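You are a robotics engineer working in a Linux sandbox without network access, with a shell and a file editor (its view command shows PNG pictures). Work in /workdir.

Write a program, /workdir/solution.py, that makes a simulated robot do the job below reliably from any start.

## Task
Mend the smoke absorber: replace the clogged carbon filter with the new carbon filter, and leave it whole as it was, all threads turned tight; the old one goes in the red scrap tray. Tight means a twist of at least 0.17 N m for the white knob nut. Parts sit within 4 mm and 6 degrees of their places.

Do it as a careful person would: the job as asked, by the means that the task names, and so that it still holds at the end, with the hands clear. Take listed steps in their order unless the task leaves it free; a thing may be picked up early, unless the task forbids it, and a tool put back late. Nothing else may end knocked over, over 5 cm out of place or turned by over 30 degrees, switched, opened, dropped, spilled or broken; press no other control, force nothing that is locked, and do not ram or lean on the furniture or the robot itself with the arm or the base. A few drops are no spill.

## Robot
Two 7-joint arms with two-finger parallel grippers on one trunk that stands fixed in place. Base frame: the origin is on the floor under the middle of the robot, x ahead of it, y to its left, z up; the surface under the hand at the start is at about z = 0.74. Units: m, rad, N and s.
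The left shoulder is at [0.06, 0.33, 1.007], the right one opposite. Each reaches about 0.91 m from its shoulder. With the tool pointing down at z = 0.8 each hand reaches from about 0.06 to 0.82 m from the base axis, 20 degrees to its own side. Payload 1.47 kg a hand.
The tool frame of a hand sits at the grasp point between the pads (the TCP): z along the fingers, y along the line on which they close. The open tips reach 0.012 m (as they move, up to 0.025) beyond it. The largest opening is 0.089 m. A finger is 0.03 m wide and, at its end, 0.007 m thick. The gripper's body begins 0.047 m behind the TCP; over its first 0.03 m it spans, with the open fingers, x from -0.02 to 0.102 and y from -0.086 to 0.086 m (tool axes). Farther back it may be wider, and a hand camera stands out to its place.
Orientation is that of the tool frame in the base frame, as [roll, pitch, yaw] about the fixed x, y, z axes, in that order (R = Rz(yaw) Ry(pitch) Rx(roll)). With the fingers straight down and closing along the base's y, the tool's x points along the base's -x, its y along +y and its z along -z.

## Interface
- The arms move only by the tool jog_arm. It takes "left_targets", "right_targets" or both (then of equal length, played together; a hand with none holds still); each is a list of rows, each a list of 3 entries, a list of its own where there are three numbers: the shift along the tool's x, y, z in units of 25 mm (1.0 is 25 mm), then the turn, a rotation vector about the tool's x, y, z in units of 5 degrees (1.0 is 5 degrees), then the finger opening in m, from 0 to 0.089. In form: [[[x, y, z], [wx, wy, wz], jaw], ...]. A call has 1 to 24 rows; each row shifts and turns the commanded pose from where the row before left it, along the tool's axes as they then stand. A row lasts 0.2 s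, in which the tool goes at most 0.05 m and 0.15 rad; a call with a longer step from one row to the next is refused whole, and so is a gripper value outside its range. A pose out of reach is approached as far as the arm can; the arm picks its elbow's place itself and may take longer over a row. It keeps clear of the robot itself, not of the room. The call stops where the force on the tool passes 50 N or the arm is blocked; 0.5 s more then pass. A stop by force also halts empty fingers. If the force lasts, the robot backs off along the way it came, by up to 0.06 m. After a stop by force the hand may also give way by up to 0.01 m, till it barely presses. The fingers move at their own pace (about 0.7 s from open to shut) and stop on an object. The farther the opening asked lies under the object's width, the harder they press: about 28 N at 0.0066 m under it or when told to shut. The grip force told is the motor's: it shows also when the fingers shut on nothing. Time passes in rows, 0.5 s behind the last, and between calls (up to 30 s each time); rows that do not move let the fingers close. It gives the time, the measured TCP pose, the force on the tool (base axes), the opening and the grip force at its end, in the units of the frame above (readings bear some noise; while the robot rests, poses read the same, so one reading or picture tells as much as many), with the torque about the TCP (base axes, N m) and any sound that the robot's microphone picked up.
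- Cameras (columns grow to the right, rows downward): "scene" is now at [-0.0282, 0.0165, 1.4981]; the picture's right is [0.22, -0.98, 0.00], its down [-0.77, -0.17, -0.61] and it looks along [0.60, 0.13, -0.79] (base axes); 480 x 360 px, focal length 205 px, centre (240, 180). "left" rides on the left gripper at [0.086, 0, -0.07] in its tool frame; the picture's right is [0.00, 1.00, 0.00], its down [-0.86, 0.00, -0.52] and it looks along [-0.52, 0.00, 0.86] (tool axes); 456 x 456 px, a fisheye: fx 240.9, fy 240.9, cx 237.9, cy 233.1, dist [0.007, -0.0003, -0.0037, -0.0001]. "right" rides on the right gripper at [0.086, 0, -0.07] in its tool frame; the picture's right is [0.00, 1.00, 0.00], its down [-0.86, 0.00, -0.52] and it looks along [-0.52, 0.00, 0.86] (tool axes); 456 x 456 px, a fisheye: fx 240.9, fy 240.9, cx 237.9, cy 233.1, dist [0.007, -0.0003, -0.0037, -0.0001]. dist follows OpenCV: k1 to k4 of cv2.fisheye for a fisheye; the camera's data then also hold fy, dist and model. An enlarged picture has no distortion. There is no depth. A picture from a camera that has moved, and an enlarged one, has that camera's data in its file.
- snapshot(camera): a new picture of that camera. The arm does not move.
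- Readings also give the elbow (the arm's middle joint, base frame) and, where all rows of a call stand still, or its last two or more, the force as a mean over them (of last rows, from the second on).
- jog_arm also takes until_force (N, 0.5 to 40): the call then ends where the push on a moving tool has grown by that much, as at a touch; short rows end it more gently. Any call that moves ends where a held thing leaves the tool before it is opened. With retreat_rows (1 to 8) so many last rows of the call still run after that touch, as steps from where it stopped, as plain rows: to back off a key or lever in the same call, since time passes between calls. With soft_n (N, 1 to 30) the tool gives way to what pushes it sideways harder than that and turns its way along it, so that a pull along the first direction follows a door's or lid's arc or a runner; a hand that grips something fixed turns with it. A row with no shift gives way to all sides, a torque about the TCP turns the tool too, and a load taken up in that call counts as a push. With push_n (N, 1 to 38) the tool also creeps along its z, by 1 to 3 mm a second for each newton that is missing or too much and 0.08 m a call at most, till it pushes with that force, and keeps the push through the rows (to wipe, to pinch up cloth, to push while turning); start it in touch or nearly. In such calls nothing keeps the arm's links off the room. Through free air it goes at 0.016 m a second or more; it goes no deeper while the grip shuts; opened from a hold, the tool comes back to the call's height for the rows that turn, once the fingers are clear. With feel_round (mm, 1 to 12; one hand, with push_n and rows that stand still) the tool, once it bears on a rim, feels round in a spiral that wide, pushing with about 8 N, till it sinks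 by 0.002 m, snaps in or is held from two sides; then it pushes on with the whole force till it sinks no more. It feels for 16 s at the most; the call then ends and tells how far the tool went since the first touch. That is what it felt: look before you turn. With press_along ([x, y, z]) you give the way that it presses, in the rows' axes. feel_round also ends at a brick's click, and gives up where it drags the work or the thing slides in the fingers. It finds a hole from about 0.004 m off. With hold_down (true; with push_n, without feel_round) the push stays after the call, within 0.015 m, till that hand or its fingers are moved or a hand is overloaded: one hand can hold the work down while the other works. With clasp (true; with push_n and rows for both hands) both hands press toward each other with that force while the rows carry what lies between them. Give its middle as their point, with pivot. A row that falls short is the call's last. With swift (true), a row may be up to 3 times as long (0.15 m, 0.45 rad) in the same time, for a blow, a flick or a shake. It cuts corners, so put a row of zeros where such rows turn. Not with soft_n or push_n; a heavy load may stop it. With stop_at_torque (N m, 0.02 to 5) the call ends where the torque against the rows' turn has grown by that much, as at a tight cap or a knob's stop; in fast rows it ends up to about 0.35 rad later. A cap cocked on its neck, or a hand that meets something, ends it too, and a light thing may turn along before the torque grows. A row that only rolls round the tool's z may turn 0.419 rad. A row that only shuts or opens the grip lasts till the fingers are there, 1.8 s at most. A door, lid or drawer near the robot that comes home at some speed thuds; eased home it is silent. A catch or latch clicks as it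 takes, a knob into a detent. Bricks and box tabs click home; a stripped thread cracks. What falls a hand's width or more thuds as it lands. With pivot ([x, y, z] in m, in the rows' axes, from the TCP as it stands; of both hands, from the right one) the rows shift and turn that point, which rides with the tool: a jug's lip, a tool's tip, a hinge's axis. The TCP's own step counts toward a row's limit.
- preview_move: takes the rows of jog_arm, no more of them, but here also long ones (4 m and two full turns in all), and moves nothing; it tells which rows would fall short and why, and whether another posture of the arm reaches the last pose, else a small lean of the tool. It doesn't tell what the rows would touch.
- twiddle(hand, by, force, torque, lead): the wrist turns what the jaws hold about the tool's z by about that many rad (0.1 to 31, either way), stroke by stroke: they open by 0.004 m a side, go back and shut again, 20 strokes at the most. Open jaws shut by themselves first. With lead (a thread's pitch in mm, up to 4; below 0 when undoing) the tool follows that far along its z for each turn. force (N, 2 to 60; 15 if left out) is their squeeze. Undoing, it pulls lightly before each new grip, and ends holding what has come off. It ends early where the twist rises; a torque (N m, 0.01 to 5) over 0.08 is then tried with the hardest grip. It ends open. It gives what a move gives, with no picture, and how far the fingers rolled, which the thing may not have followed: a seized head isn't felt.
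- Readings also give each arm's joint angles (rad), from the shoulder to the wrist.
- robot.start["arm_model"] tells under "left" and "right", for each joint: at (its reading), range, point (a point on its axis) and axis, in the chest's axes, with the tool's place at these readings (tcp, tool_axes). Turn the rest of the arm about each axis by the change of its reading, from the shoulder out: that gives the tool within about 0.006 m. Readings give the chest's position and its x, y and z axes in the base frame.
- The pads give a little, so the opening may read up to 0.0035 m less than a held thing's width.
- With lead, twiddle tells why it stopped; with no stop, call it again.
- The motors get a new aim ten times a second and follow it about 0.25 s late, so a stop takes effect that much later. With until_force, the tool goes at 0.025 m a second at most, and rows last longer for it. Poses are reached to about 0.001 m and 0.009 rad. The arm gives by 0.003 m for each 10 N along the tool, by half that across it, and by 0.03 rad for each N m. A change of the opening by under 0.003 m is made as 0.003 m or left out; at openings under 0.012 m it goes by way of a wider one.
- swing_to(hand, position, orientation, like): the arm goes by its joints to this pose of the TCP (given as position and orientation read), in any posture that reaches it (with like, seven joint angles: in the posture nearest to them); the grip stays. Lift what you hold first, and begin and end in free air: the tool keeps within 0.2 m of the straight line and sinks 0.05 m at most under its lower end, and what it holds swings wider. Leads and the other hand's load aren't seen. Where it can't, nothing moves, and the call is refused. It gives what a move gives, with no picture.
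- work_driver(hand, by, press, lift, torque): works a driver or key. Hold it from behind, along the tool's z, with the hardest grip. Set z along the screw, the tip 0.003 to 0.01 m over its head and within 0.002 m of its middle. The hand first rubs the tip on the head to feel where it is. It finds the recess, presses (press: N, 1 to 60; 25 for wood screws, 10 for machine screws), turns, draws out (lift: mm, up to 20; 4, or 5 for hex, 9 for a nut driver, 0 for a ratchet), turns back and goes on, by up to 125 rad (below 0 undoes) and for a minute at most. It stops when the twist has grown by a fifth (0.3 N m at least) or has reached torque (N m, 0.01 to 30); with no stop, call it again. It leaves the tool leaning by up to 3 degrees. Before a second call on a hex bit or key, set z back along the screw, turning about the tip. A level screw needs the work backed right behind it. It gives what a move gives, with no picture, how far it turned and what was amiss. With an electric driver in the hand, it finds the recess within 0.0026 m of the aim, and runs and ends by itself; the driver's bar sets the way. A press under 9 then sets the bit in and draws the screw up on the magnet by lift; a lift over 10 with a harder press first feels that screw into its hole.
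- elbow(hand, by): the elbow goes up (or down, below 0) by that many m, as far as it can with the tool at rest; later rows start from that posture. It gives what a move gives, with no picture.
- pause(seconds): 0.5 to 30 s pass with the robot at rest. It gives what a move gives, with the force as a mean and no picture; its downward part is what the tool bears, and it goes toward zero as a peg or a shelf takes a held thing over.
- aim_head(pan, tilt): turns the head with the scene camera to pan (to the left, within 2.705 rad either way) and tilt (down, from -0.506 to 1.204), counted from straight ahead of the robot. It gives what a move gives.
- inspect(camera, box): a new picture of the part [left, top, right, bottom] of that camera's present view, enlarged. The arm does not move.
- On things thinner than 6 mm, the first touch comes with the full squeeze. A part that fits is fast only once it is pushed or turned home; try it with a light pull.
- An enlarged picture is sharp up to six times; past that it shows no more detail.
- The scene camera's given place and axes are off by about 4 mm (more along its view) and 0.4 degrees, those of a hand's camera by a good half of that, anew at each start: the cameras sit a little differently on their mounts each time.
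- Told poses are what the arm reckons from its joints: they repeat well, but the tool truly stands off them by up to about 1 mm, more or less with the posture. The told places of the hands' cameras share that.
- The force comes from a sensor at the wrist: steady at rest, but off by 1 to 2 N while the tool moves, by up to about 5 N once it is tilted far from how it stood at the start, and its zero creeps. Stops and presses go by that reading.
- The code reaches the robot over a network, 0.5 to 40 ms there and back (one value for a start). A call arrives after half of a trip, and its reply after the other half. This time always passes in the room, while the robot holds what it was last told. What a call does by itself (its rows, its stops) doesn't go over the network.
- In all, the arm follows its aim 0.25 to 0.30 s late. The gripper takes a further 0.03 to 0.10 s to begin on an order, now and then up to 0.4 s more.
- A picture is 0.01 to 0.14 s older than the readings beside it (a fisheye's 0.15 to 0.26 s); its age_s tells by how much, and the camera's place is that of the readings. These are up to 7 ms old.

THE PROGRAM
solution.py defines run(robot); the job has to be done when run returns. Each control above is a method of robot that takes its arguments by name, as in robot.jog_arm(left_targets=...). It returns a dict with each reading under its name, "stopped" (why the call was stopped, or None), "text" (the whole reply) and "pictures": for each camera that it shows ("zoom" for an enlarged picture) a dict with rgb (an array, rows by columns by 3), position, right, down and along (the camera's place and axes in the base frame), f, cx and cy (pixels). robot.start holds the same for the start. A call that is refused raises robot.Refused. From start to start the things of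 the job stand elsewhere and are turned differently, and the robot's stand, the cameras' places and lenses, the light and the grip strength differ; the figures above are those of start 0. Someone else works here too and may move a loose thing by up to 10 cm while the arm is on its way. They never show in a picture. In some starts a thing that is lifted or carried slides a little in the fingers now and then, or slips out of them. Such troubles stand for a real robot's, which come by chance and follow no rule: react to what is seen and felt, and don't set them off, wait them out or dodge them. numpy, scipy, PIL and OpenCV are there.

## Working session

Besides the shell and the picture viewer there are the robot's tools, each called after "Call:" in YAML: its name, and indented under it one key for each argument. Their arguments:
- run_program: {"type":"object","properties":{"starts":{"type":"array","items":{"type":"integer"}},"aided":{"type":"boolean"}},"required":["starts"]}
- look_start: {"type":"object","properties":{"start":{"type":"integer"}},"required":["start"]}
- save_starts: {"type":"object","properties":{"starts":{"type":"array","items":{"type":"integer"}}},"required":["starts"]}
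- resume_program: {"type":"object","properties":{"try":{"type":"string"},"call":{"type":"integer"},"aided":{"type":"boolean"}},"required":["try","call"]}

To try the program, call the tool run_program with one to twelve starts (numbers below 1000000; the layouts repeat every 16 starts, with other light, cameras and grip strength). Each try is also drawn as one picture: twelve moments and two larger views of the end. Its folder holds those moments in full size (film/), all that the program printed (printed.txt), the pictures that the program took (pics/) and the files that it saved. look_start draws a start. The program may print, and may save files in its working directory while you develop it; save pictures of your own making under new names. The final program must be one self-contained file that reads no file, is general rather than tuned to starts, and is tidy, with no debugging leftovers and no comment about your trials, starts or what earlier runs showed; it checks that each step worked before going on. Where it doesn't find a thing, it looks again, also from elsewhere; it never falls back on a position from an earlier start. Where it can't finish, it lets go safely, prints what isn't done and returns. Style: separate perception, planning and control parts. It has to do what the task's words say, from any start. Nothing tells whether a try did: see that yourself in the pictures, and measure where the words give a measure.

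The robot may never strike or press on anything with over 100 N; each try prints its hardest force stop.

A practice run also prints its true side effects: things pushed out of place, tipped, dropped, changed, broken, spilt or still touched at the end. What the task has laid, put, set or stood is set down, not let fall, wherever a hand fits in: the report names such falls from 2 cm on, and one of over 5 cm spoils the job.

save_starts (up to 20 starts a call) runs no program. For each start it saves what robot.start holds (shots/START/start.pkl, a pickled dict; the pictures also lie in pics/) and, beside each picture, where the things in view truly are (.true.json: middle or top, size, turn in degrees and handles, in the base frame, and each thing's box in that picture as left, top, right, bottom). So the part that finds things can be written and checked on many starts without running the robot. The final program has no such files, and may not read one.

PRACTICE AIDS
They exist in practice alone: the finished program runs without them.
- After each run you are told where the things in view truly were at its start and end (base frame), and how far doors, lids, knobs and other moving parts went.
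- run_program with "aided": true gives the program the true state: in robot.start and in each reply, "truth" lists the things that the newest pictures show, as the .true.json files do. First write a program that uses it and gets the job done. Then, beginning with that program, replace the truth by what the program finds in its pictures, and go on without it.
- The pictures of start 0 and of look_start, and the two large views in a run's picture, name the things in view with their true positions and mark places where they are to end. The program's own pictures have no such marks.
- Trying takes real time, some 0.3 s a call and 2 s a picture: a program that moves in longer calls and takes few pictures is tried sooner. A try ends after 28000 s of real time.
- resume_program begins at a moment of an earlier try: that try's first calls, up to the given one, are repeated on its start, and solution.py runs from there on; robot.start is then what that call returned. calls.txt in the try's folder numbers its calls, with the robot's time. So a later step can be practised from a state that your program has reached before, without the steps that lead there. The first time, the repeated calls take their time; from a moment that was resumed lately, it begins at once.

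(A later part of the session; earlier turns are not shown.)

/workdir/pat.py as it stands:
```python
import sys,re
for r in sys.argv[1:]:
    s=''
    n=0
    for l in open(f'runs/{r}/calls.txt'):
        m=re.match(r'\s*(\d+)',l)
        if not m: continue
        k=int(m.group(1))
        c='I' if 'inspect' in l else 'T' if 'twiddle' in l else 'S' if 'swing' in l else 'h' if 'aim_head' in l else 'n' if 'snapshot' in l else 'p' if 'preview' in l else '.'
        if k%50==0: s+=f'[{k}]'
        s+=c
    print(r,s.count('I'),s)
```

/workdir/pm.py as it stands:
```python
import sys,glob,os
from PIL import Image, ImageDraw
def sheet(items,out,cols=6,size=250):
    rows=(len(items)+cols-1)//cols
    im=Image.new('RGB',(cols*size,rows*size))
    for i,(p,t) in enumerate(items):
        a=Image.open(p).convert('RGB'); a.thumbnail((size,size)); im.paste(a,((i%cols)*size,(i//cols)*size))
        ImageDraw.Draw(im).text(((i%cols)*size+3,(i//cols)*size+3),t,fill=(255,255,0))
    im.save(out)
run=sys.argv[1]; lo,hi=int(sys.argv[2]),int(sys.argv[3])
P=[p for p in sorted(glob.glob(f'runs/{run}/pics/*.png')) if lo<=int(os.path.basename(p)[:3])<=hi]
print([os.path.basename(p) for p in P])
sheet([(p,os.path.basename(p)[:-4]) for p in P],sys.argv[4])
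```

Call:
run_program:
  starts: [312,313,314,315,4016,5017,6018,7019,8020,9021,10022,11023]

```text
start 312: the program ran to its end; ended at 873 s after 453 calls; force stops 0; side effects: none; picture: runs/048_start312/film.png
truly, at the start (base frame, m): smoke absorber middle [0.702, -0.13, 0.783], turned -68.0 degrees; new carbon filter middle [0.58, 0.228, 0.754], turned -83.0 degrees; absorber grille middle [0.702, -0.13, 0.822], turned -68.0 degrees; white knob nut middle [0.675, -0.06, 0.822], turned -68.0 degrees; white knob nut middle [0.73, -0.2, 0.822], turned -68.0 degrees; clogged carbon filter middle [0.702, -0.13, 0.792], turned -68.0 degrees; red scrap tray top [0.781, 0.124, 0.744], turned -150.0 degrees; servo motor middle [0.623, -0.385, 0.75], turned -78.0 degrees; pulse tester middle [0.74, -0.385, 0.75], turned -10.0 degrees; brown kit box inner wall middle [0.69, -0.473, 0.741], turned to 0.0 degrees (shut 90.0, open 0.0); brown kit box right front ear middle [0.584, -0.526, 0.741], turned to -0.0 degrees (shut 90.0, open 0.0); brown kit box wall top middle [0.69, -0.5, 0.741], turned to -0.0 degrees (shut 90.0, open 0.0); brown kit box front wall middle [0.69, -0.528, 0.741], turned to -0.0 degrees (shut 90.0, open 0.0); brown kit box left front ear middle [0.795, -0.526, 0.741], turned to -0.0 degrees (shut 90.0, open 0.0)
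truly, at the end (base frame, m): smoke absorber middle [0.703, -0.131, 0.783], turned -68.0 degrees; new carbon filter middle [0.703, -0.13, 0.792], turned -69.0 degrees; absorber grille middle [0.703, -0.13, 0.822], turned -68.0 degrees; white knob nut middle [0.675, -0.061, 0.822], turned -163.0 degrees; white knob nut middle [0.73, -0.2, 0.822], turned 35.0 degrees; clogged carbon filter middle [0.781, 0.124, 0.758], turned -61.0 degrees; red scrap tray top [0.781, 0.124, 0.744], turned -150.0 degrees
truly, parts that move: brown kit box inner wall turns from 90 (shut) to 0 (open) degrees: 0 at the start, 0 to 0 on the way, 0 at the end; brown kit box right front ear turns from 90 (shut) to 0 (open) degrees: -0 at the start, -0 to -0 on the way, -0 at the end; brown kit box wall top turns from 90 (shut) to 0 (open) degrees: -0 at the start, -0 to -0 on the way, -0 at the end; brown kit box front wall turns from 90 (shut) to 0 (open) degrees: -0 at the start, -0 to -0 on the way, -0 at the end; brown kit box left front ear turns from 90 (shut) to 0 (open) degrees: -0 at the start, -0 to -0 on the way, -0 at the end; brown kit box right side turns from 90 (shut) to 0 (open) degrees: 0 at the start, 0 to 0 on the way, 0 at the end
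The smoke absorber is mended.

start 313: the program ran to its end; ended at 783 s after 402 calls; force stops 0; side effects: none; picture: runs/048_start313/film.png
truly, at the start (base frame, m): smoke absorber middle [0.682, 0.062, 0.783], turned -5.0 degrees; new carbon filter middle [0.486, -0.11, 0.754], turned 170.0 degrees; absorber grille middle [0.682, 0.062, 0.822], turned -5.0 degrees; white knob nut middle [0.607, 0.068, 0.822], turned -5.0 degrees; white knob nut middle [0.756, 0.055, 0.822], turned -5.0 degrees; clogged carbon filter middle [0.682, 0.062, 0.792], turned -5.0 degrees; red scrap tray top [0.4, 0.085, 0.744], turned 0.0 degrees; scrap tray middle [0.4, 0.085, 0.754], turned 0.0 degrees; leaflet middle [0.625, 0.364, 0.873], turned 1.0 degrees
truly, at the end (base frame, m): smoke absorber middle [0.681, 0.061, 0.783], turned -5.0 degrees; new carbon filter middle [0.681, 0.061, 0.792], turned 175.0 degrees; absorber grille middle [0.682, 0.062, 0.822], turned -5.0 degrees; white knob nut middle [0.607, 0.068, 0.822], turned -96.0 degrees; white knob nut middle [0.756, 0.055, 0.822], turned 34.0 degrees; clogged carbon filter middle [0.4, 0.085, 0.758], turned 0.0 degrees; red scrap tray top [0.4, 0.085, 0.744], turned 0.0 degrees; leaflet middle [0.625, 0.364, 0.873], turned 1.0 degrees; scrap tray middle [0.4, 0.085, 0.754], turned 0.0 degrees
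truly, parts that move: brown kit box inner wall turns from 90 (shut) to 0 (open) degrees: 0 at the start, 0 to 0 on the way, 0 at the end; brown kit box wall top turns from 90 (shut) to 0 (open) degrees: -0 at the start, -0 to -0 on the way, -0 at the end; brown kit box left front ear turns from 90 (shut) to 0 (open) degrees: -0 at the start, -0 to -0 on the way, -0 at the end
The smoke absorber is mended.

start 314: the program ran to its end; ended at 806 s after 421 calls; force stops 0; side effects: none; picture: runs/048_start314/film.png
truly, at the start (base frame, m): smoke absorber middle [0.679, -0.048, 0.783], turned -19.0 degrees; new carbon filter middle [0.674, 0.138, 0.754], turned 4.0 degrees; absorber grille middle [0.679, -0.048, 0.822], turned -19.0 degrees; white knob nut middle [0.608, -0.024, 0.822], turned -19.0 degrees; white knob nut middle [0.75, -0.072, 0.822], turned -19.0 degrees; clogged carbon filter middle [0.679, -0.048, 0.792], turned -19.0 degrees; red scrap tray top [0.372, -0.07, 0.744], turned 87.0 degrees; leaflet middle [0.595, 0.349, 0.873], turned 6.0 degrees; scrap tray middle [0.372, -0.07, 0.754], turned 87.0 degrees
truly, at the end (base frame, m): smoke absorber middle [0.68, -0.047, 0.783], turned -18.0 degrees; new carbon filter middle [0.68, -0.047, 0.792], turned -19.0 degrees; absorber grille middle [0.68, -0.047, 0.822], turned -19.0 degrees; white knob nut middle [0.609, -0.023, 0.822], turned -109.0 degrees; white knob nut middle [0.751, -0.071, 0.822], turned -82.0 degrees; clogged carbon filter middle [0.372, -0.069, 0.758], turned -3.0 degrees; red scrap tray top [0.372, -0.07, 0.744], turned 87.0 degrees; leaflet middle [0.595, 0.349, 0.873], turned 6.0 degrees; scrap tray middle [0.372, -0.07, 0.754],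 turned 87.0 degrees
truly, parts that move: brown kit box inner wall turns from 90 (shut) to 0 (open) degrees: 0 at the start, 0 to 0 on the way, 0 at the end; brown kit box wall top turns from 90 (shut) to 0 (open) degrees: -0 at the start, -0 to -0 on the way, -0 at the end; brown kit box right front ear turns from 90 (shut) to 0 (open) degrees: -0 at the start, -0 to -0 on the way, -0 at the end; brown kit box front wall turns from 90 (shut) to 0 (open) degrees: -0 at the start, -0 to -0 on the way, -0 at the end
The smoke absorber is mended.

start 315: the program ran to its end; ended at 729 s after 376 calls; force stops 0; side effects: none; picture: runs/048_start315/film.png
truly, at the start (base frame, m): smoke absorber middle [0.681, 0.117, 0.783], turned -31.0 degrees; new carbon filter middle [0.431, -0.092, 0.754], turned -15.0 degrees; absorber grille middle [0.681, 0.117, 0.822], turned -31.0 degrees; white knob nut middle [0.617, 0.155, 0.822], turned -31.0 degrees; clogged carbon filter middle [0.681, 0.117, 0.792], turned -31.0 degrees; red scrap tray top [0.4, 0.085, 0.744], turned 0.0 degrees; leaflet middle [0.523, 0.34, 0.873], turned 0.0 degrees; scrap tray middle [0.4, 0.085, 0.754], turned 0.0 degrees
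truly, at the end (base frame, m): smoke absorber middle [0.681, 0.114, 0.783], turned -31.0 degrees; new carbon filter middle [0.681, 0.114, 0.792], turned -31.0 degrees; absorber grille middle [0.681, 0.114, 0.822], turned -31.0 degrees; white knob nut middle [0.616, 0.153, 0.822], turned -93.0 degrees; white knob nut middle [0.745, 0.076, 0.822], turned -103.0 degrees; clogged carbon filter middle [0.401, 0.085, 0.758], turned 0.0 degrees; red scrap tray top [0.4, 0.085, 0.744], turned 0.0 degrees; leaflet middle [0.523, 0.34, 0.873], turned 0.0 degrees; scrap tray middle [0.4, 0.085, 0.754], turned 0.0 degrees
truly, parts that move: brown kit box inner wall turns from 90 (shut) to 0 (open) degrees: 0 at the start, 0 to 0 on the way, 0 at the end; brown kit box wall top turns from 90 (shut) to 0 (open) degrees: -0 at the start, -0 to -0 on the way, -0 at the end; brown kit box left front ear turns from 90 (shut) to 0 (open) degrees: -0 at the start, -0 to -0 on the way, -0 at the end; brown kit box front wall turns from 90 (shut) to 0 (open) degrees: -0 at the start, -0 to -0 on the way, -0 at the end
The smoke absorber is mended.

start 4016: the program ran to its end; ended at 258 s after 143 calls; force stops 0; side effects: none; picture: runs/048_start4016/film.png
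truly, at the start (base frame, m): smoke absorber middle [0.645, 0.164, 0.783], turned 59.0 degrees; new carbon filter middle [0.441, -0.012, 0.754], turned 164.0 degrees; absorber grille middle [0.645, 0.164, 0.822], turned 59.0 degrees; white knob nut middle [0.606, 0.101, 0.822], turned 59.0 degrees; white knob nut middle [0.684, 0.228, 0.822], turned 59.0 degrees; clogged carbon filter middle [0.645, 0.164, 0.792], turned 59.0 degrees; red scrap tray top [0.427, 0.171, 0.744], turned -5.0 degrees; leaflet middle [0.515, 0.44, 0.873], turned -6.0 degrees; scrap tray middle [0.427, 0.171, 0.754], turned -5.0 degrees
truly, at the end (base frame, m): smoke absorber middle [0.645, 0.164, 0.783], turned 59.0 degrees; new carbon filter middle [0.441, -0.012, 0.754], turned 164.0 degrees; absorber grille middle [0.645, 0.164, 0.822], turned 59.0 degrees; white knob nut middle [0.606, 0.101, 0.822], turned 59.0 degrees; white knob nut middle [0.684, 0.228, 0.822], turned 59.0 degrees; clogged carbon filter middle [0.645, 0.164, 0.792], turned 59.0 degrees; red scrap tray top [0.427, 0.171, 0.744], turned -5.0 degrees; scrap tray middle [0.427, 0.171, 0.754], turned -5.0 degrees; leaflet middle [0.515, 0.44, 0.873], turned -6.0 degrees; pulse tester middle [0.985, 0.14, 0.75], turned 80.0 degrees; servo motor middle [0.984, 0.023, 0.75], turned 12.0 degrees
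Stopped, since the smoke absorber is not at its place. Not done: bring the absorber within reach; take the first nut off; take the second nut off; lay the grille aside; put the clogged filter in the tray; fit the new filter; fit the grille; screw the first nut tight; screw the second nut tight; put the absorber back; take the hands away.

start 5017: the program ran to its end; ended at 765 s after 396 calls; force stops 0; side effects: none; picture: runs/048_start5017/film.png
truly, at the start (base frame, m): smoke absorber middle [0.682, 0.062, 0.783], turned -5.0 degrees; new carbon filter middle [0.486, -0.11, 0.754], turned 170.0 degrees; absorber grille middle [0.682, 0.062, 0.822], turned -5.0 degrees; white knob nut middle [0.607, 0.068, 0.822], turned -5.0 degrees; white knob nut middle [0.756, 0.055, 0.822], turned -5.0 degrees; clogged carbon filter middle [0.682, 0.062, 0.792], turned -5.0 degrees; red scrap tray top [0.4, 0.085, 0.744], turned 0.0 degrees; scrap tray middle [0.4, 0.085, 0.754], turned 0.0 degrees; leaflet middle [0.625, 0.364, 0.873], turned 1.0 degrees
truly, at the end (base frame, m): smoke absorber middle [0.682, 0.061, 0.783], turned -5.0 degrees; new carbon filter middle [0.681, 0.061, 0.792], turned 175.0 degrees; absorber grille middle [0.682, 0.061, 0.822], turned -5.0 degrees; white knob nut middle [0.607, 0.067, 0.822], turned -118.0 degrees; white knob nut middle [0.757, 0.054, 0.822], turned -85.0 degrees; clogged carbon filter middle [0.401, 0.085, 0.758], turned 0.0 degrees; red scrap tray top [0.4, 0.085, 0.744], turned 0.0 degrees; leaflet middle [0.625, 0.364, 0.873], turned 1.0 degrees; scrap tray middle [0.4, 0.085, 0.754], turned 0.0 degrees
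truly, parts that move: brown kit box inner wall turns from 90 (shut) to 0 (open) degrees: 0 at the start, 0 to 0 on the way, 0 at the end; brown kit box wall top turns from 90 (shut) to 0 (open) degrees: -0 at the start, -0 to -0 on the way, -0 at the end; brown kit box left front ear turns from 90 (shut) to 0 (open) degrees: -0 at the start, -0 to -0 on the way, -0 at the end
The smoke absorber is mended.

start 6018: the program ran to its end; ended at 860 s after 467 calls; force stops 0; side effects: none; picture: runs/048_start6018/film.png
truly, at the start (base frame, m): smoke absorber middle [0.696, -0.044, 0.783], turned -53.0 degrees; new carbon filter middle [0.438, -0.094, 0.754], turned -102.0 degrees; absorber grille middle [0.696, -0.044, 0.822], turned -53.0 degrees; white knob nut middle [0.651, 0.016, 0.822], turned -53.0 degrees; white knob nut middle [0.742, -0.104, 0.822], turned -53.0 degrees; clogged carbon filter middle [0.696, -0.044, 0.792], turned -53.0 degrees; red scrap tray top [0.45, 0.085, 0.744], turned 0.0 degrees; scrap tray middle [0.45, 0.085, 0.754], turned 0.0 degrees; leaflet middle [0.622, 0.32, 0.873], turned 1.0 degrees
truly, at the end (base frame, m): smoke absorber middle [0.696, -0.042, 0.783], turned -54.0 degrees; new carbon filter middle [0.697, -0.042, 0.792], turned -53.0 degrees; absorber grille middle [0.697, -0.042, 0.822], turned -53.0 degrees; white knob nut middle [0.652, 0.019, 0.822], turned -166.0 degrees; white knob nut middle [0.741, -0.102, 0.822], turned 136.0 degrees; clogged carbon filter middle [0.45, 0.085, 0.758], turned -90.0 degrees; red scrap tray top [0.45, 0.085, 0.744], turned 0.0 degrees; leaflet middle [0.622, 0.32, 0.873], turned 1.0 degrees; scrap tray middle [0.45, 0.085, 0.754], turned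 0.0 degrees
truly, parts that move: brown kit box inner wall turns from 90 (shut) to 0 (open) degrees: 0 at the start, 0 to 0 on the way, 0 at the end; brown kit box wall top turns from 90 (shut) to 0 (open) degrees: -0 at the start, -0 to -0 on the way, -0 at the end; brown kit box left front ear turns from 90 (shut) to 0 (open) degrees: -0 at the start, -0 to -0 on the way, -0 at the end; brown kit box front wall turns from 90 (shut) to 0 (open) degrees: -0 at the start, -0 to -0 on the way, -0 at the end
The smoke absorber is mended.

start 7019: the program ran to its end; ended at 1926 s after 1068 calls; force stops 0; side effects: none; picture: runs/048_start7019/film.png
truly, at the start (base frame, m): smoke absorber middle [0.681, 0.117, 0.783], turned -31.0 degrees; new carbon filter middle [0.431, -0.092, 0.754], turned -15.0 degrees; absorber grille middle [0.681, 0.117, 0.822], turned -31.0 degrees; white knob nut middle [0.617, 0.155, 0.822], turned -31.0 degrees; white knob nut middle [0.745, 0.078, 0.822], turned -31.0 degrees; clogged carbon filter middle [0.681, 0.117, 0.792], turned -31.0 degrees; red scrap tray top [0.4, 0.085, 0.744], turned 0.0 degrees; leaflet middle [0.523, 0.34, 0.873], turned 0.0 degrees; scrap tray middle [0.4, 0.085, 0.754], turned 0.0 degrees
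truly, at the end (base frame, m): smoke absorber middle [0.68, 0.118, 0.783], turned -31.0 degrees; new carbon filter middle [0.68, 0.119, 0.792], turned -31.0 degrees; absorber grille middle [0.681, 0.118, 0.822], turned -31.0 degrees; white knob nut middle [0.616, 0.157, 0.822], turned -151.0 degrees; white knob nut middle [0.744, 0.079, 0.822], turned 176.0 degrees; clogged carbon filter middle [0.401, 0.085, 0.758], turned 0.0 degrees; red scrap tray top [0.4, 0.085, 0.744], turned 0.0 degrees; leaflet middle [0.523, 0.34, 0.873], turned 0.0 degrees; scrap tray middle [0.4, 0.085, 0.754], turned 0.0 degrees
truly, parts that move: brown kit box inner wall turns from 90 (shut) to 0 (open) degrees: 0 at the start, 0 to 0 on the way, 0 at the end; brown kit box wall top turns from 90 (shut) to 0 (open) degrees: -0 at the start, -0 to -0 on the way, -0 at the end; brown kit box left front ear turns from 90 (shut) to 0 (open) degrees: -0 at the start, -0 to -0 on the way, -0 at the end; brown kit box front wall turns from 90 (shut) to 0 (open) degrees: -0 at the start, -0 to -0 on the way, -0 at the end; brown kit box right front ear turns from 90 (shut) to 0 (open) degrees: -0 at the start, -0 to -0 on the way, -0 at the end
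The smoke absorber is mended.

start 8020: the program ran to its end; ended at 888 s after 461 calls; force stops 0; side effects: none; picture: runs/048_start8020/film.png
truly, at the start (base frame, m): smoke absorber middle [0.698, 0.046, 0.783], turned 52.0 degrees; new carbon filter middle [0.489, -0.107, 0.754], turned -23.0 degrees; absorber grille middle [0.698, 0.046, 0.822], turned 52.0 degrees; white knob nut middle [0.651, -0.013, 0.822], turned 52.0 degrees; white knob nut middle [0.745, 0.104, 0.822], turned 52.0 degrees; clogged carbon filter middle [0.698, 0.046, 0.792], turned 52.0 degrees; red scrap tray top [0.45, 0.085, 0.744], turned 0.0 degrees; scrap tray middle [0.45, 0.085, 0.754], turned 0.0 degrees
truly, at the end (base frame, m): smoke absorber middle [0.698, 0.045, 0.783], turned 52.0 degrees; new carbon filter middle [0.699, 0.045, 0.792], turned -128.0 degrees; absorber grille middle [0.698, 0.045, 0.822], turned 51.0 degrees; white knob nut middle [0.651, -0.013, 0.822], turned -54.0 degrees; white knob nut middle [0.745, 0.104, 0.822], turned -28.0 degrees; clogged carbon filter middle [0.451, 0.085, 0.758], turned 90.0 degrees; red scrap tray top [0.45, 0.085, 0.744], turned 0.0 degrees; leaflet middle [0.675, 0.324, 0.873], turned 10.0 degrees; scrap tray middle [0.45, 0.085, 0.754], turned 0.0 degrees
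truly, parts that move: brown kit box inner wall turns from 90 (shut) to 0 (open) degrees: 0 at the start, 0 to 0 on the way, 0 at the end
The smoke absorber is mended.

start 9021: the program ran to its end; ended at 918 s after 486 calls; force stops 0; side effects: none; picture: runs/048_start9021/film.png
truly, at the start (base frame, m): smoke absorber middle [0.692, 0.005, 0.783], turned -23.0 degrees; new carbon filter middle [0.452, -0.103, 0.754], turned 121.0 degrees; absorber grille middle [0.692, 0.005, 0.822], turned -23.0 degrees; white knob nut middle [0.622, 0.034, 0.822], turned -23.0 degrees; white knob nut middle [0.761, -0.024, 0.822], turned -23.0 degrees; clogged carbon filter middle [0.692, 0.005, 0.792], turned -23.0 degrees; red scrap tray top [0.4, 0.085, 0.744], turned 0.0 degrees; scrap tray middle [0.4, 0.085, 0.754], turned 0.0 degrees; leaflet middle [0.607, 0.339, 0.873], turned 8.0 degrees
truly, at the end (base frame, m): smoke absorber middle [0.69, 0.005, 0.783], turned -23.0 degrees; new carbon filter middle [0.69, 0.004, 0.792], turned 157.0 degrees; absorber grille middle [0.691, 0.005, 0.822], turned -23.0 degrees; white knob nut middle [0.621, 0.033, 0.822], turned -101.0 degrees; white knob nut middle [0.759, -0.024, 0.822], turned -69.0 degrees; clogged carbon filter middle [0.399, 0.085, 0.758], turned -1.0 degrees; red scrap tray top [0.4, 0.085, 0.744], turned 0.0 degrees; leaflet middle [0.607, 0.339, 0.873], turned 8.0 degrees; scrap tray middle [0.4, 0.085, 0.754], turned 0.0 degrees
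truly, parts that move: brown kit box inner wall turns from 90 (shut) to 0 (open) degrees: 0 at the start, 0 to 0 on the way, 0 at the end; brown kit box wall top turns from 90 (shut) to 0 (open) degrees: -0 at the start, -0 to -0 on the way, -0 at the end; brown kit box right front ear turns from 90 (shut) to 0 (open) degrees: -0 at the start, -0 to -0 on the way, -0 at the end; brown kit box front wall turns from 90 (shut) to 0 (open) degrees: -0 at the start, -0 to -0 on the way, -0 at the end; brown kit box left front ear turns from 90 (shut) to 0 (open) degrees: -0 at the start, -0 to -0 on the way, -0 at the end
The smoke absorber is mended.

start 10022: the program ran to its end; ended at 789 s after 401 calls; force stops 0; side effects: none; picture: runs/048_start10022/film.png
truly, at the start (base frame, m): smoke absorber middle [0.669, 0.042, 0.783], turned 30.0 degrees; new carbon filter middle [0.403, -0.105, 0.754], turned 113.0 degrees; absorber grille middle [0.669, 0.042, 0.822], turned 30.0 degrees; white knob nut middle [0.604, 0.004, 0.822], turned 30.0 degrees; white knob nut middle [0.734, 0.08, 0.822], turned 30.0 degrees; clogged carbon filter middle [0.669, 0.042, 0.792], turned 30.0 degrees; red scrap tray top [0.4, 0.085, 0.744], turned 0.0 degrees; leaflet middle [0.557, 0.344, 0.873], turned 5.0 degrees; scrap tray middle [0.4, 0.085, 0.754], turned 0.0 degrees
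truly, at the end (base frame, m): smoke absorber middle [0.669, 0.041, 0.783], turned 30.0 degrees; new carbon filter middle [0.668, 0.041, 0.792], turned 30.0 degrees; absorber grille middle [0.668, 0.041, 0.822], turned 30.0 degrees; white knob nut middle [0.604, 0.003, 0.822], turned -21.0 degrees; white knob nut middle [0.734, 0.079, 0.822], turned -34.0 degrees; clogged carbon filter middle [0.4, 0.085, 0.758], turned 0.0 degrees; red scrap tray top [0.4, 0.085, 0.744], turned 0.0 degrees; leaflet middle [0.557, 0.344, 0.873], turned 5.0 degrees; scrap tray middle [0.4, 0.085, 0.754], turned 0.0 degrees
truly, parts that move: brown kit box inner wall turns from 90 (shut) to 0 (open) degrees: 0 at the start, 0 to 0 on the way, 0 at the end; brown kit box wall top turns from 90 (shut) to 0 (open) degrees: -0 at the start, -0 to -0 on the way, -0 at the end; brown kit box left front ear turns from 90 (shut) to 0 (open) degrees: -0 at the start, -0 to -0 on the way, -0 at the end; brown kit box front wall turns from 90 (shut) to 0 (open) degrees: -0 at the start, -0 to -0 on the way, -0 at the end; brown kit box right front ear turns from 90 (shut) to 0 (open) degrees: -0 at the start, -0 to -0 on the way, -0 at the end
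The smoke absorber is mended.

start 11023: the program ran to its end; ended at 832 s after 434 calls; force stops 0; side effects: none; picture: runs/048_start11023/film.png
truly, at the start (base frame, m): smoke absorber middle [0.651, 0.161, 0.783], turned 3.0 degrees; new carbon filter middle [0.696, -0.064, 0.754], turned -89.0 degrees; absorber grille middle [0.651, 0.161, 0.822], turned 3.0 degrees; white knob nut middle [0.576, 0.156, 0.822], turned 3.0 degrees; white knob nut middle [0.726, 0.165, 0.822], turned 3.0 degrees; clogged carbon filter middle [0.651, 0.161, 0.792], turned 3.0 degrees; red scrap tray top [0.434, -0.001, 0.744], turned 16.0 degrees; leaflet middle [0.65, 0.371, 0.873], turned 1.0 degrees; scrap tray middle [0.434, -0.001, 0.754], turned 16.0 degrees
truly, at the end (base frame, m): smoke absorber middle [0.652, 0.161, 0.783], turned 4.0 degrees; new carbon filter middle [0.652, 0.162, 0.792], turned 4.0 degrees; absorber grille middle [0.651, 0.161, 0.822], turned 3.0 degrees; white knob nut middle [0.577, 0.157, 0.822], turned 165.0 degrees; white knob nut middle [0.727, 0.166, 0.822], turned 154.0 degrees; clogged carbon filter middle [0.434, -0.001, 0.758], turned -74.0 degrees; red scrap tray top [0.434, -0.001, 0.744], turned 16.0 degrees; leaflet middle [0.65, 0.371, 0.873], turned 1.0 degrees
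truly, parts that move: brown kit box inner wall turns from 90 (shut) to 0 (open) degrees: 0 at the start, 0 to 0 on the way, 0 at the end; brown kit box left front ear turns from 90 (shut) to 0 (open) degrees: -0 at the start, -0 to -0 on the way, -0 at the end; brown kit box wall top turns from 90 (shut) to 0 (open) degrees: -0 at the start, -0 to -0 on the way, -0 at the end
The smoke absorber is mended.
```

```bash
cd /workdir && python pat.py 048_start31{2,3,4,5} 048_start{4016,5017,6018,7019,8020,9021,10022,11023} && python pm.py 048_start4016 0 100 m.png
```

```text
048_start312 55 SSSSSSh.nISS.IS.ISS.IS.I..........S..ISSSS.IS.ISS[50].I.S.I.I......................................I...[100]...I.SSSS.I.I.....................................[150].I.......ISS..I.......S..IS.ISS.IS.IS.ISS.IS.IS.IS[200]S.ISS.........I........ISSSS..I.......I..I.......I[250]S.I.......I..I......ISSSS.I.......I..I....S..I.SSS[300]S.I.......I..I..I........SSS..I.I.................[350].......TTTT.....SSS.IS.......I..I..I........S..I.I[400]........................TTTT....S..ISS..........S.[450].ISS
048_start313 47 SSSSSSh.nISS.IS.ISS.IS.I..........S..I.S.I.I.....[50].................................I......IS.I.I....[100]..................................I......ISSSS.IS.[150]ISS.IS.I.......I......ISSSS..I.......I..I......IS.[200]I.......I..I......ISSSS.I.......I..I......S..I.SSS[250].I.......I..I..I.........SSS..I.I.................[300].......TTTT....S..I.......IS.IS..I..I........S..I.[350]I........................TTTT....S..I..........S..[400]ISS
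048_start314 48 SSSSSSh.nISS.IS.ISS.IS.I..........S..ISSSS.IS.ISS[50].I.S.I.I......................................I...[100]...I.SSSS.I.I.....................................[150]..I......ISSSS..I.......I......ISS.I.......I..I...[200]...IS.I.......I..I....S..ISSSS..ISS.....SSSS.IS.I.[250]......I..I....S..I.S.I.......I..I..I........SSS..I[300].I........................TTTT....SSSS..I.......I.[350].I..I........S..I.I........................TTTT...[400].SS..I..........S..ISS
048_start315 43 SSSSSh.nISS.IS.ISS.IS.I..........S..I.S.I.I......[50]................................I.......IS.I.I....[100]...................................I.......IS..I..[150].....I......IS.I.......I..I......IS.I.......I..I..[200]....IS.I.......I..I....S..I.S.I.......I..I..I.....[250]...SSS..I.I........................TTTT....S..I...[300]....I..I..I........S..I.I........................T[350]TTT....S..I..........S..ISS
048_start4016 40 SSSh.nISS.IS.ISS.ISS.IS.ISS.IS.IS.ISS.IS.IS.ISS.I[50]SS.IS.ISS.IS.IS.ISS.IS.IS.ISS.ISS.IS.ISS.IS.IS.ISS[100].IS.IS.ISS.ISS.IS.ISS.IS.IS.ISS.IS.IS.ISS.IS
048_start5017 46 SSSSh.nISS.IS.ISS.IS.I..........S..I.S.I.I.......[50]...............................I......IS.I.I......[100]................................I......ISSSS.IS.IS[150]S.IS.I.......I......ISSSS..I.......I..I......IS.I.[200]......I..I......ISSSS.I.......I..I.....S..I.SSS.I.[250]......I..I..I........SSS..I.I.....................[300]...TTTT....S..I.......I..I..I........SSS..I.I.....[350]...................TTTT....S..I..........S..ISS
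048_start6018 52 SSSSSSh.nISS.IS.ISS.IS.I..........S..ISSSS.IS.ISS[50].I.S.I.I......................................I...[100]...I.SSSS.I.I.....................................[150].I......ISSS..I.......I......ISSSS..ISS.......I..I[200]......IS.ISS.......I..I......ISSSS.I.......I..I...[250].S..I.S.I.......I..I..I...........................[300].......I......IS.I.......I..I..I........SSS..I.I..[350]......................TTTT.....SSS.I.......I..I..I[400]........S..I.I........................TTTT....S..I[450]SS..........S..ISS
048_start7019 172 SSSSSSh.nISS.IS.ISS.IS.I...........S..I.S.I.I....[50]..................................I......IS.I.I...[100]...................................S..IS.ISS.IS.IS[150].ISS.IS.ISS.......I......IS..I.......I......IS.I..[200].....I..I......IS.I.......I..I......IS.I.......I..[250]I.....S..I.SS.I.......IS.IS.ISS.ISSS.IS.ISS.IS.I.S[300]SS.ISSSS..IS.I.SSS.ISSSS..ISS.......S......SSSS.IS[350].ISS.IS.IS.ISS.IS.IS.ISS.IS.......S.....S..IS.ISS.[400]IS.IS.ISS.ISSSS..IS.ISS.IS.......S.....SSSS.IS.ISS[450].IS.IS.ISS.IS.IS.ISS.ISS.......S.....S..IS.ISS.IS.[500]IS.ISS.ISSSS..IS.ISS.IS.......S.....SSSS.IS.ISS.IS[550].IS.ISS.ISSSS..IS.ISS.IS.......S.....SSSS.IS.ISS.I[600]S.IS.ISS.IS.IS.ISS.IS.......S.....S..IS.ISS.IS.IS.[650]ISS.IS.IS.ISS.IS........SS....SS..IS.ISS.IS.IS.ISS[700].IS.IS.ISS.IS.......SS....SS..IS.ISS.IS.IS.ISS.IS.[750]IS.ISS.ISS.......SS.....SS..IS.ISS.IS.IS.ISS.ISSSS[800]..IS.ISS.IS.............SSSS.IS.ISS.IS.IS.ISS.IS..[850]IS.ISS.I.SS.I.......I......ISSSS..I.......I..I..I.[900]........I.......IS.ISS.......I..I..I..........S..I[950].I........................TTTT....S..I.......I..I.[1000].I........S..I.I........................TTTT....S.[1050].I...........S..ISS
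048_start8020 56 SSSSSh.nISS.IS.ISS.IS.I..........S..I.S.I.I......[50]................................I......IS.I.I.....[100].................................I......ISSSS.IS.I[150]SS.IS.I.......I......ISSSS..I.......I..I......IS.I[200].......I..I......ISSSS.I.......I..I....S..I.SSSS.I[250]S.......I..I..I......IS.I.......I..I...I..........[300].............S..I.I........................TTTT...[350].S..I.......I..I..I......ISS.I.......I..I..I......[400]..SSS..I.I........................TTTT....S..I....[450]......S..ISS
048_start9021 61 SSSSSSh.nISS.IS.ISS.IS.I..........S..I.S.I.I.....[50].................................I......ISSSS.IS.I[100]SS.I.S.I.I.......................................I[150]......ISSSS..I.......I......IS.I......S..IS.ISS.IS[200].IS.ISS.IS.IS.ISS.IS........I..I.......IS.I.......[250]I..I......IS.I.......I..I....S..I.S.IS.......I..I.[300].I....................SSS..I.I....................[350]....TTTT....SSSS.I.......I..I..I..........I.......[400]IS.I.......I..I..I........S..I.I..................[450]......TTTT....SSSS..I..........S..ISS
048_start10022 46 SSSSSSh.nISS.IS.ISS.IS.ISS..........S..I.S.I.I...[50]...................................I......IS.I.I..[100]....................................I......ISSSS.I[150]S.ISS.IS.I.......I......ISSSS..I.......I..I......I[200]SSS.I.......I..I....S..IS.I.......I..I....S..I.SSS[250].I.......I..I..I.........SSS..I.I.................[300].......TTTT....S..I.......I..I..I........SSS..I.I.[350].......................TTTT....S..I...........S..I[400]SS
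048_start11023 51 SSSh.nISS.IS.ISS.IS.I..........S..I.S.I.I........[50]..............................I......IS.I.I.......[100]...............................I......ISS..I......[150].I......IS.I.......I..I......ISSS.IS.ISS.ISS.ISS..[200].....I..I......ISSSS.I.......I..I....S..I.S.IS....[250]...I..I..I......IS.I.......I..I..I................[300]..........S..I.I........................TTTT....S.[350].ISS.......I..I..I.........S..I.I.................[400].......TTTT....S..I..........S..ISS
['000_left.png', '000_right.png', '000_scene.png', '007_scene.png', '008_zoom.png', '012_zoom.png', '016_zoom.png', '021_zoom.png', '026_zoom.png', '029_zoom.png', '034_zoom.png', '038_zoom.png', '041_zoom.png', '046_zoom.png', '050_zoom.png', '054_zoom.png', '059_zoom.png', '064_zoom.png', '067_zoom.png', '072_zoom.png', '076_zoom.png', '079_zoom.png', '084_zoom.png', '088_zoom.png', '091_zoom.png', '096_zoom.png']
```

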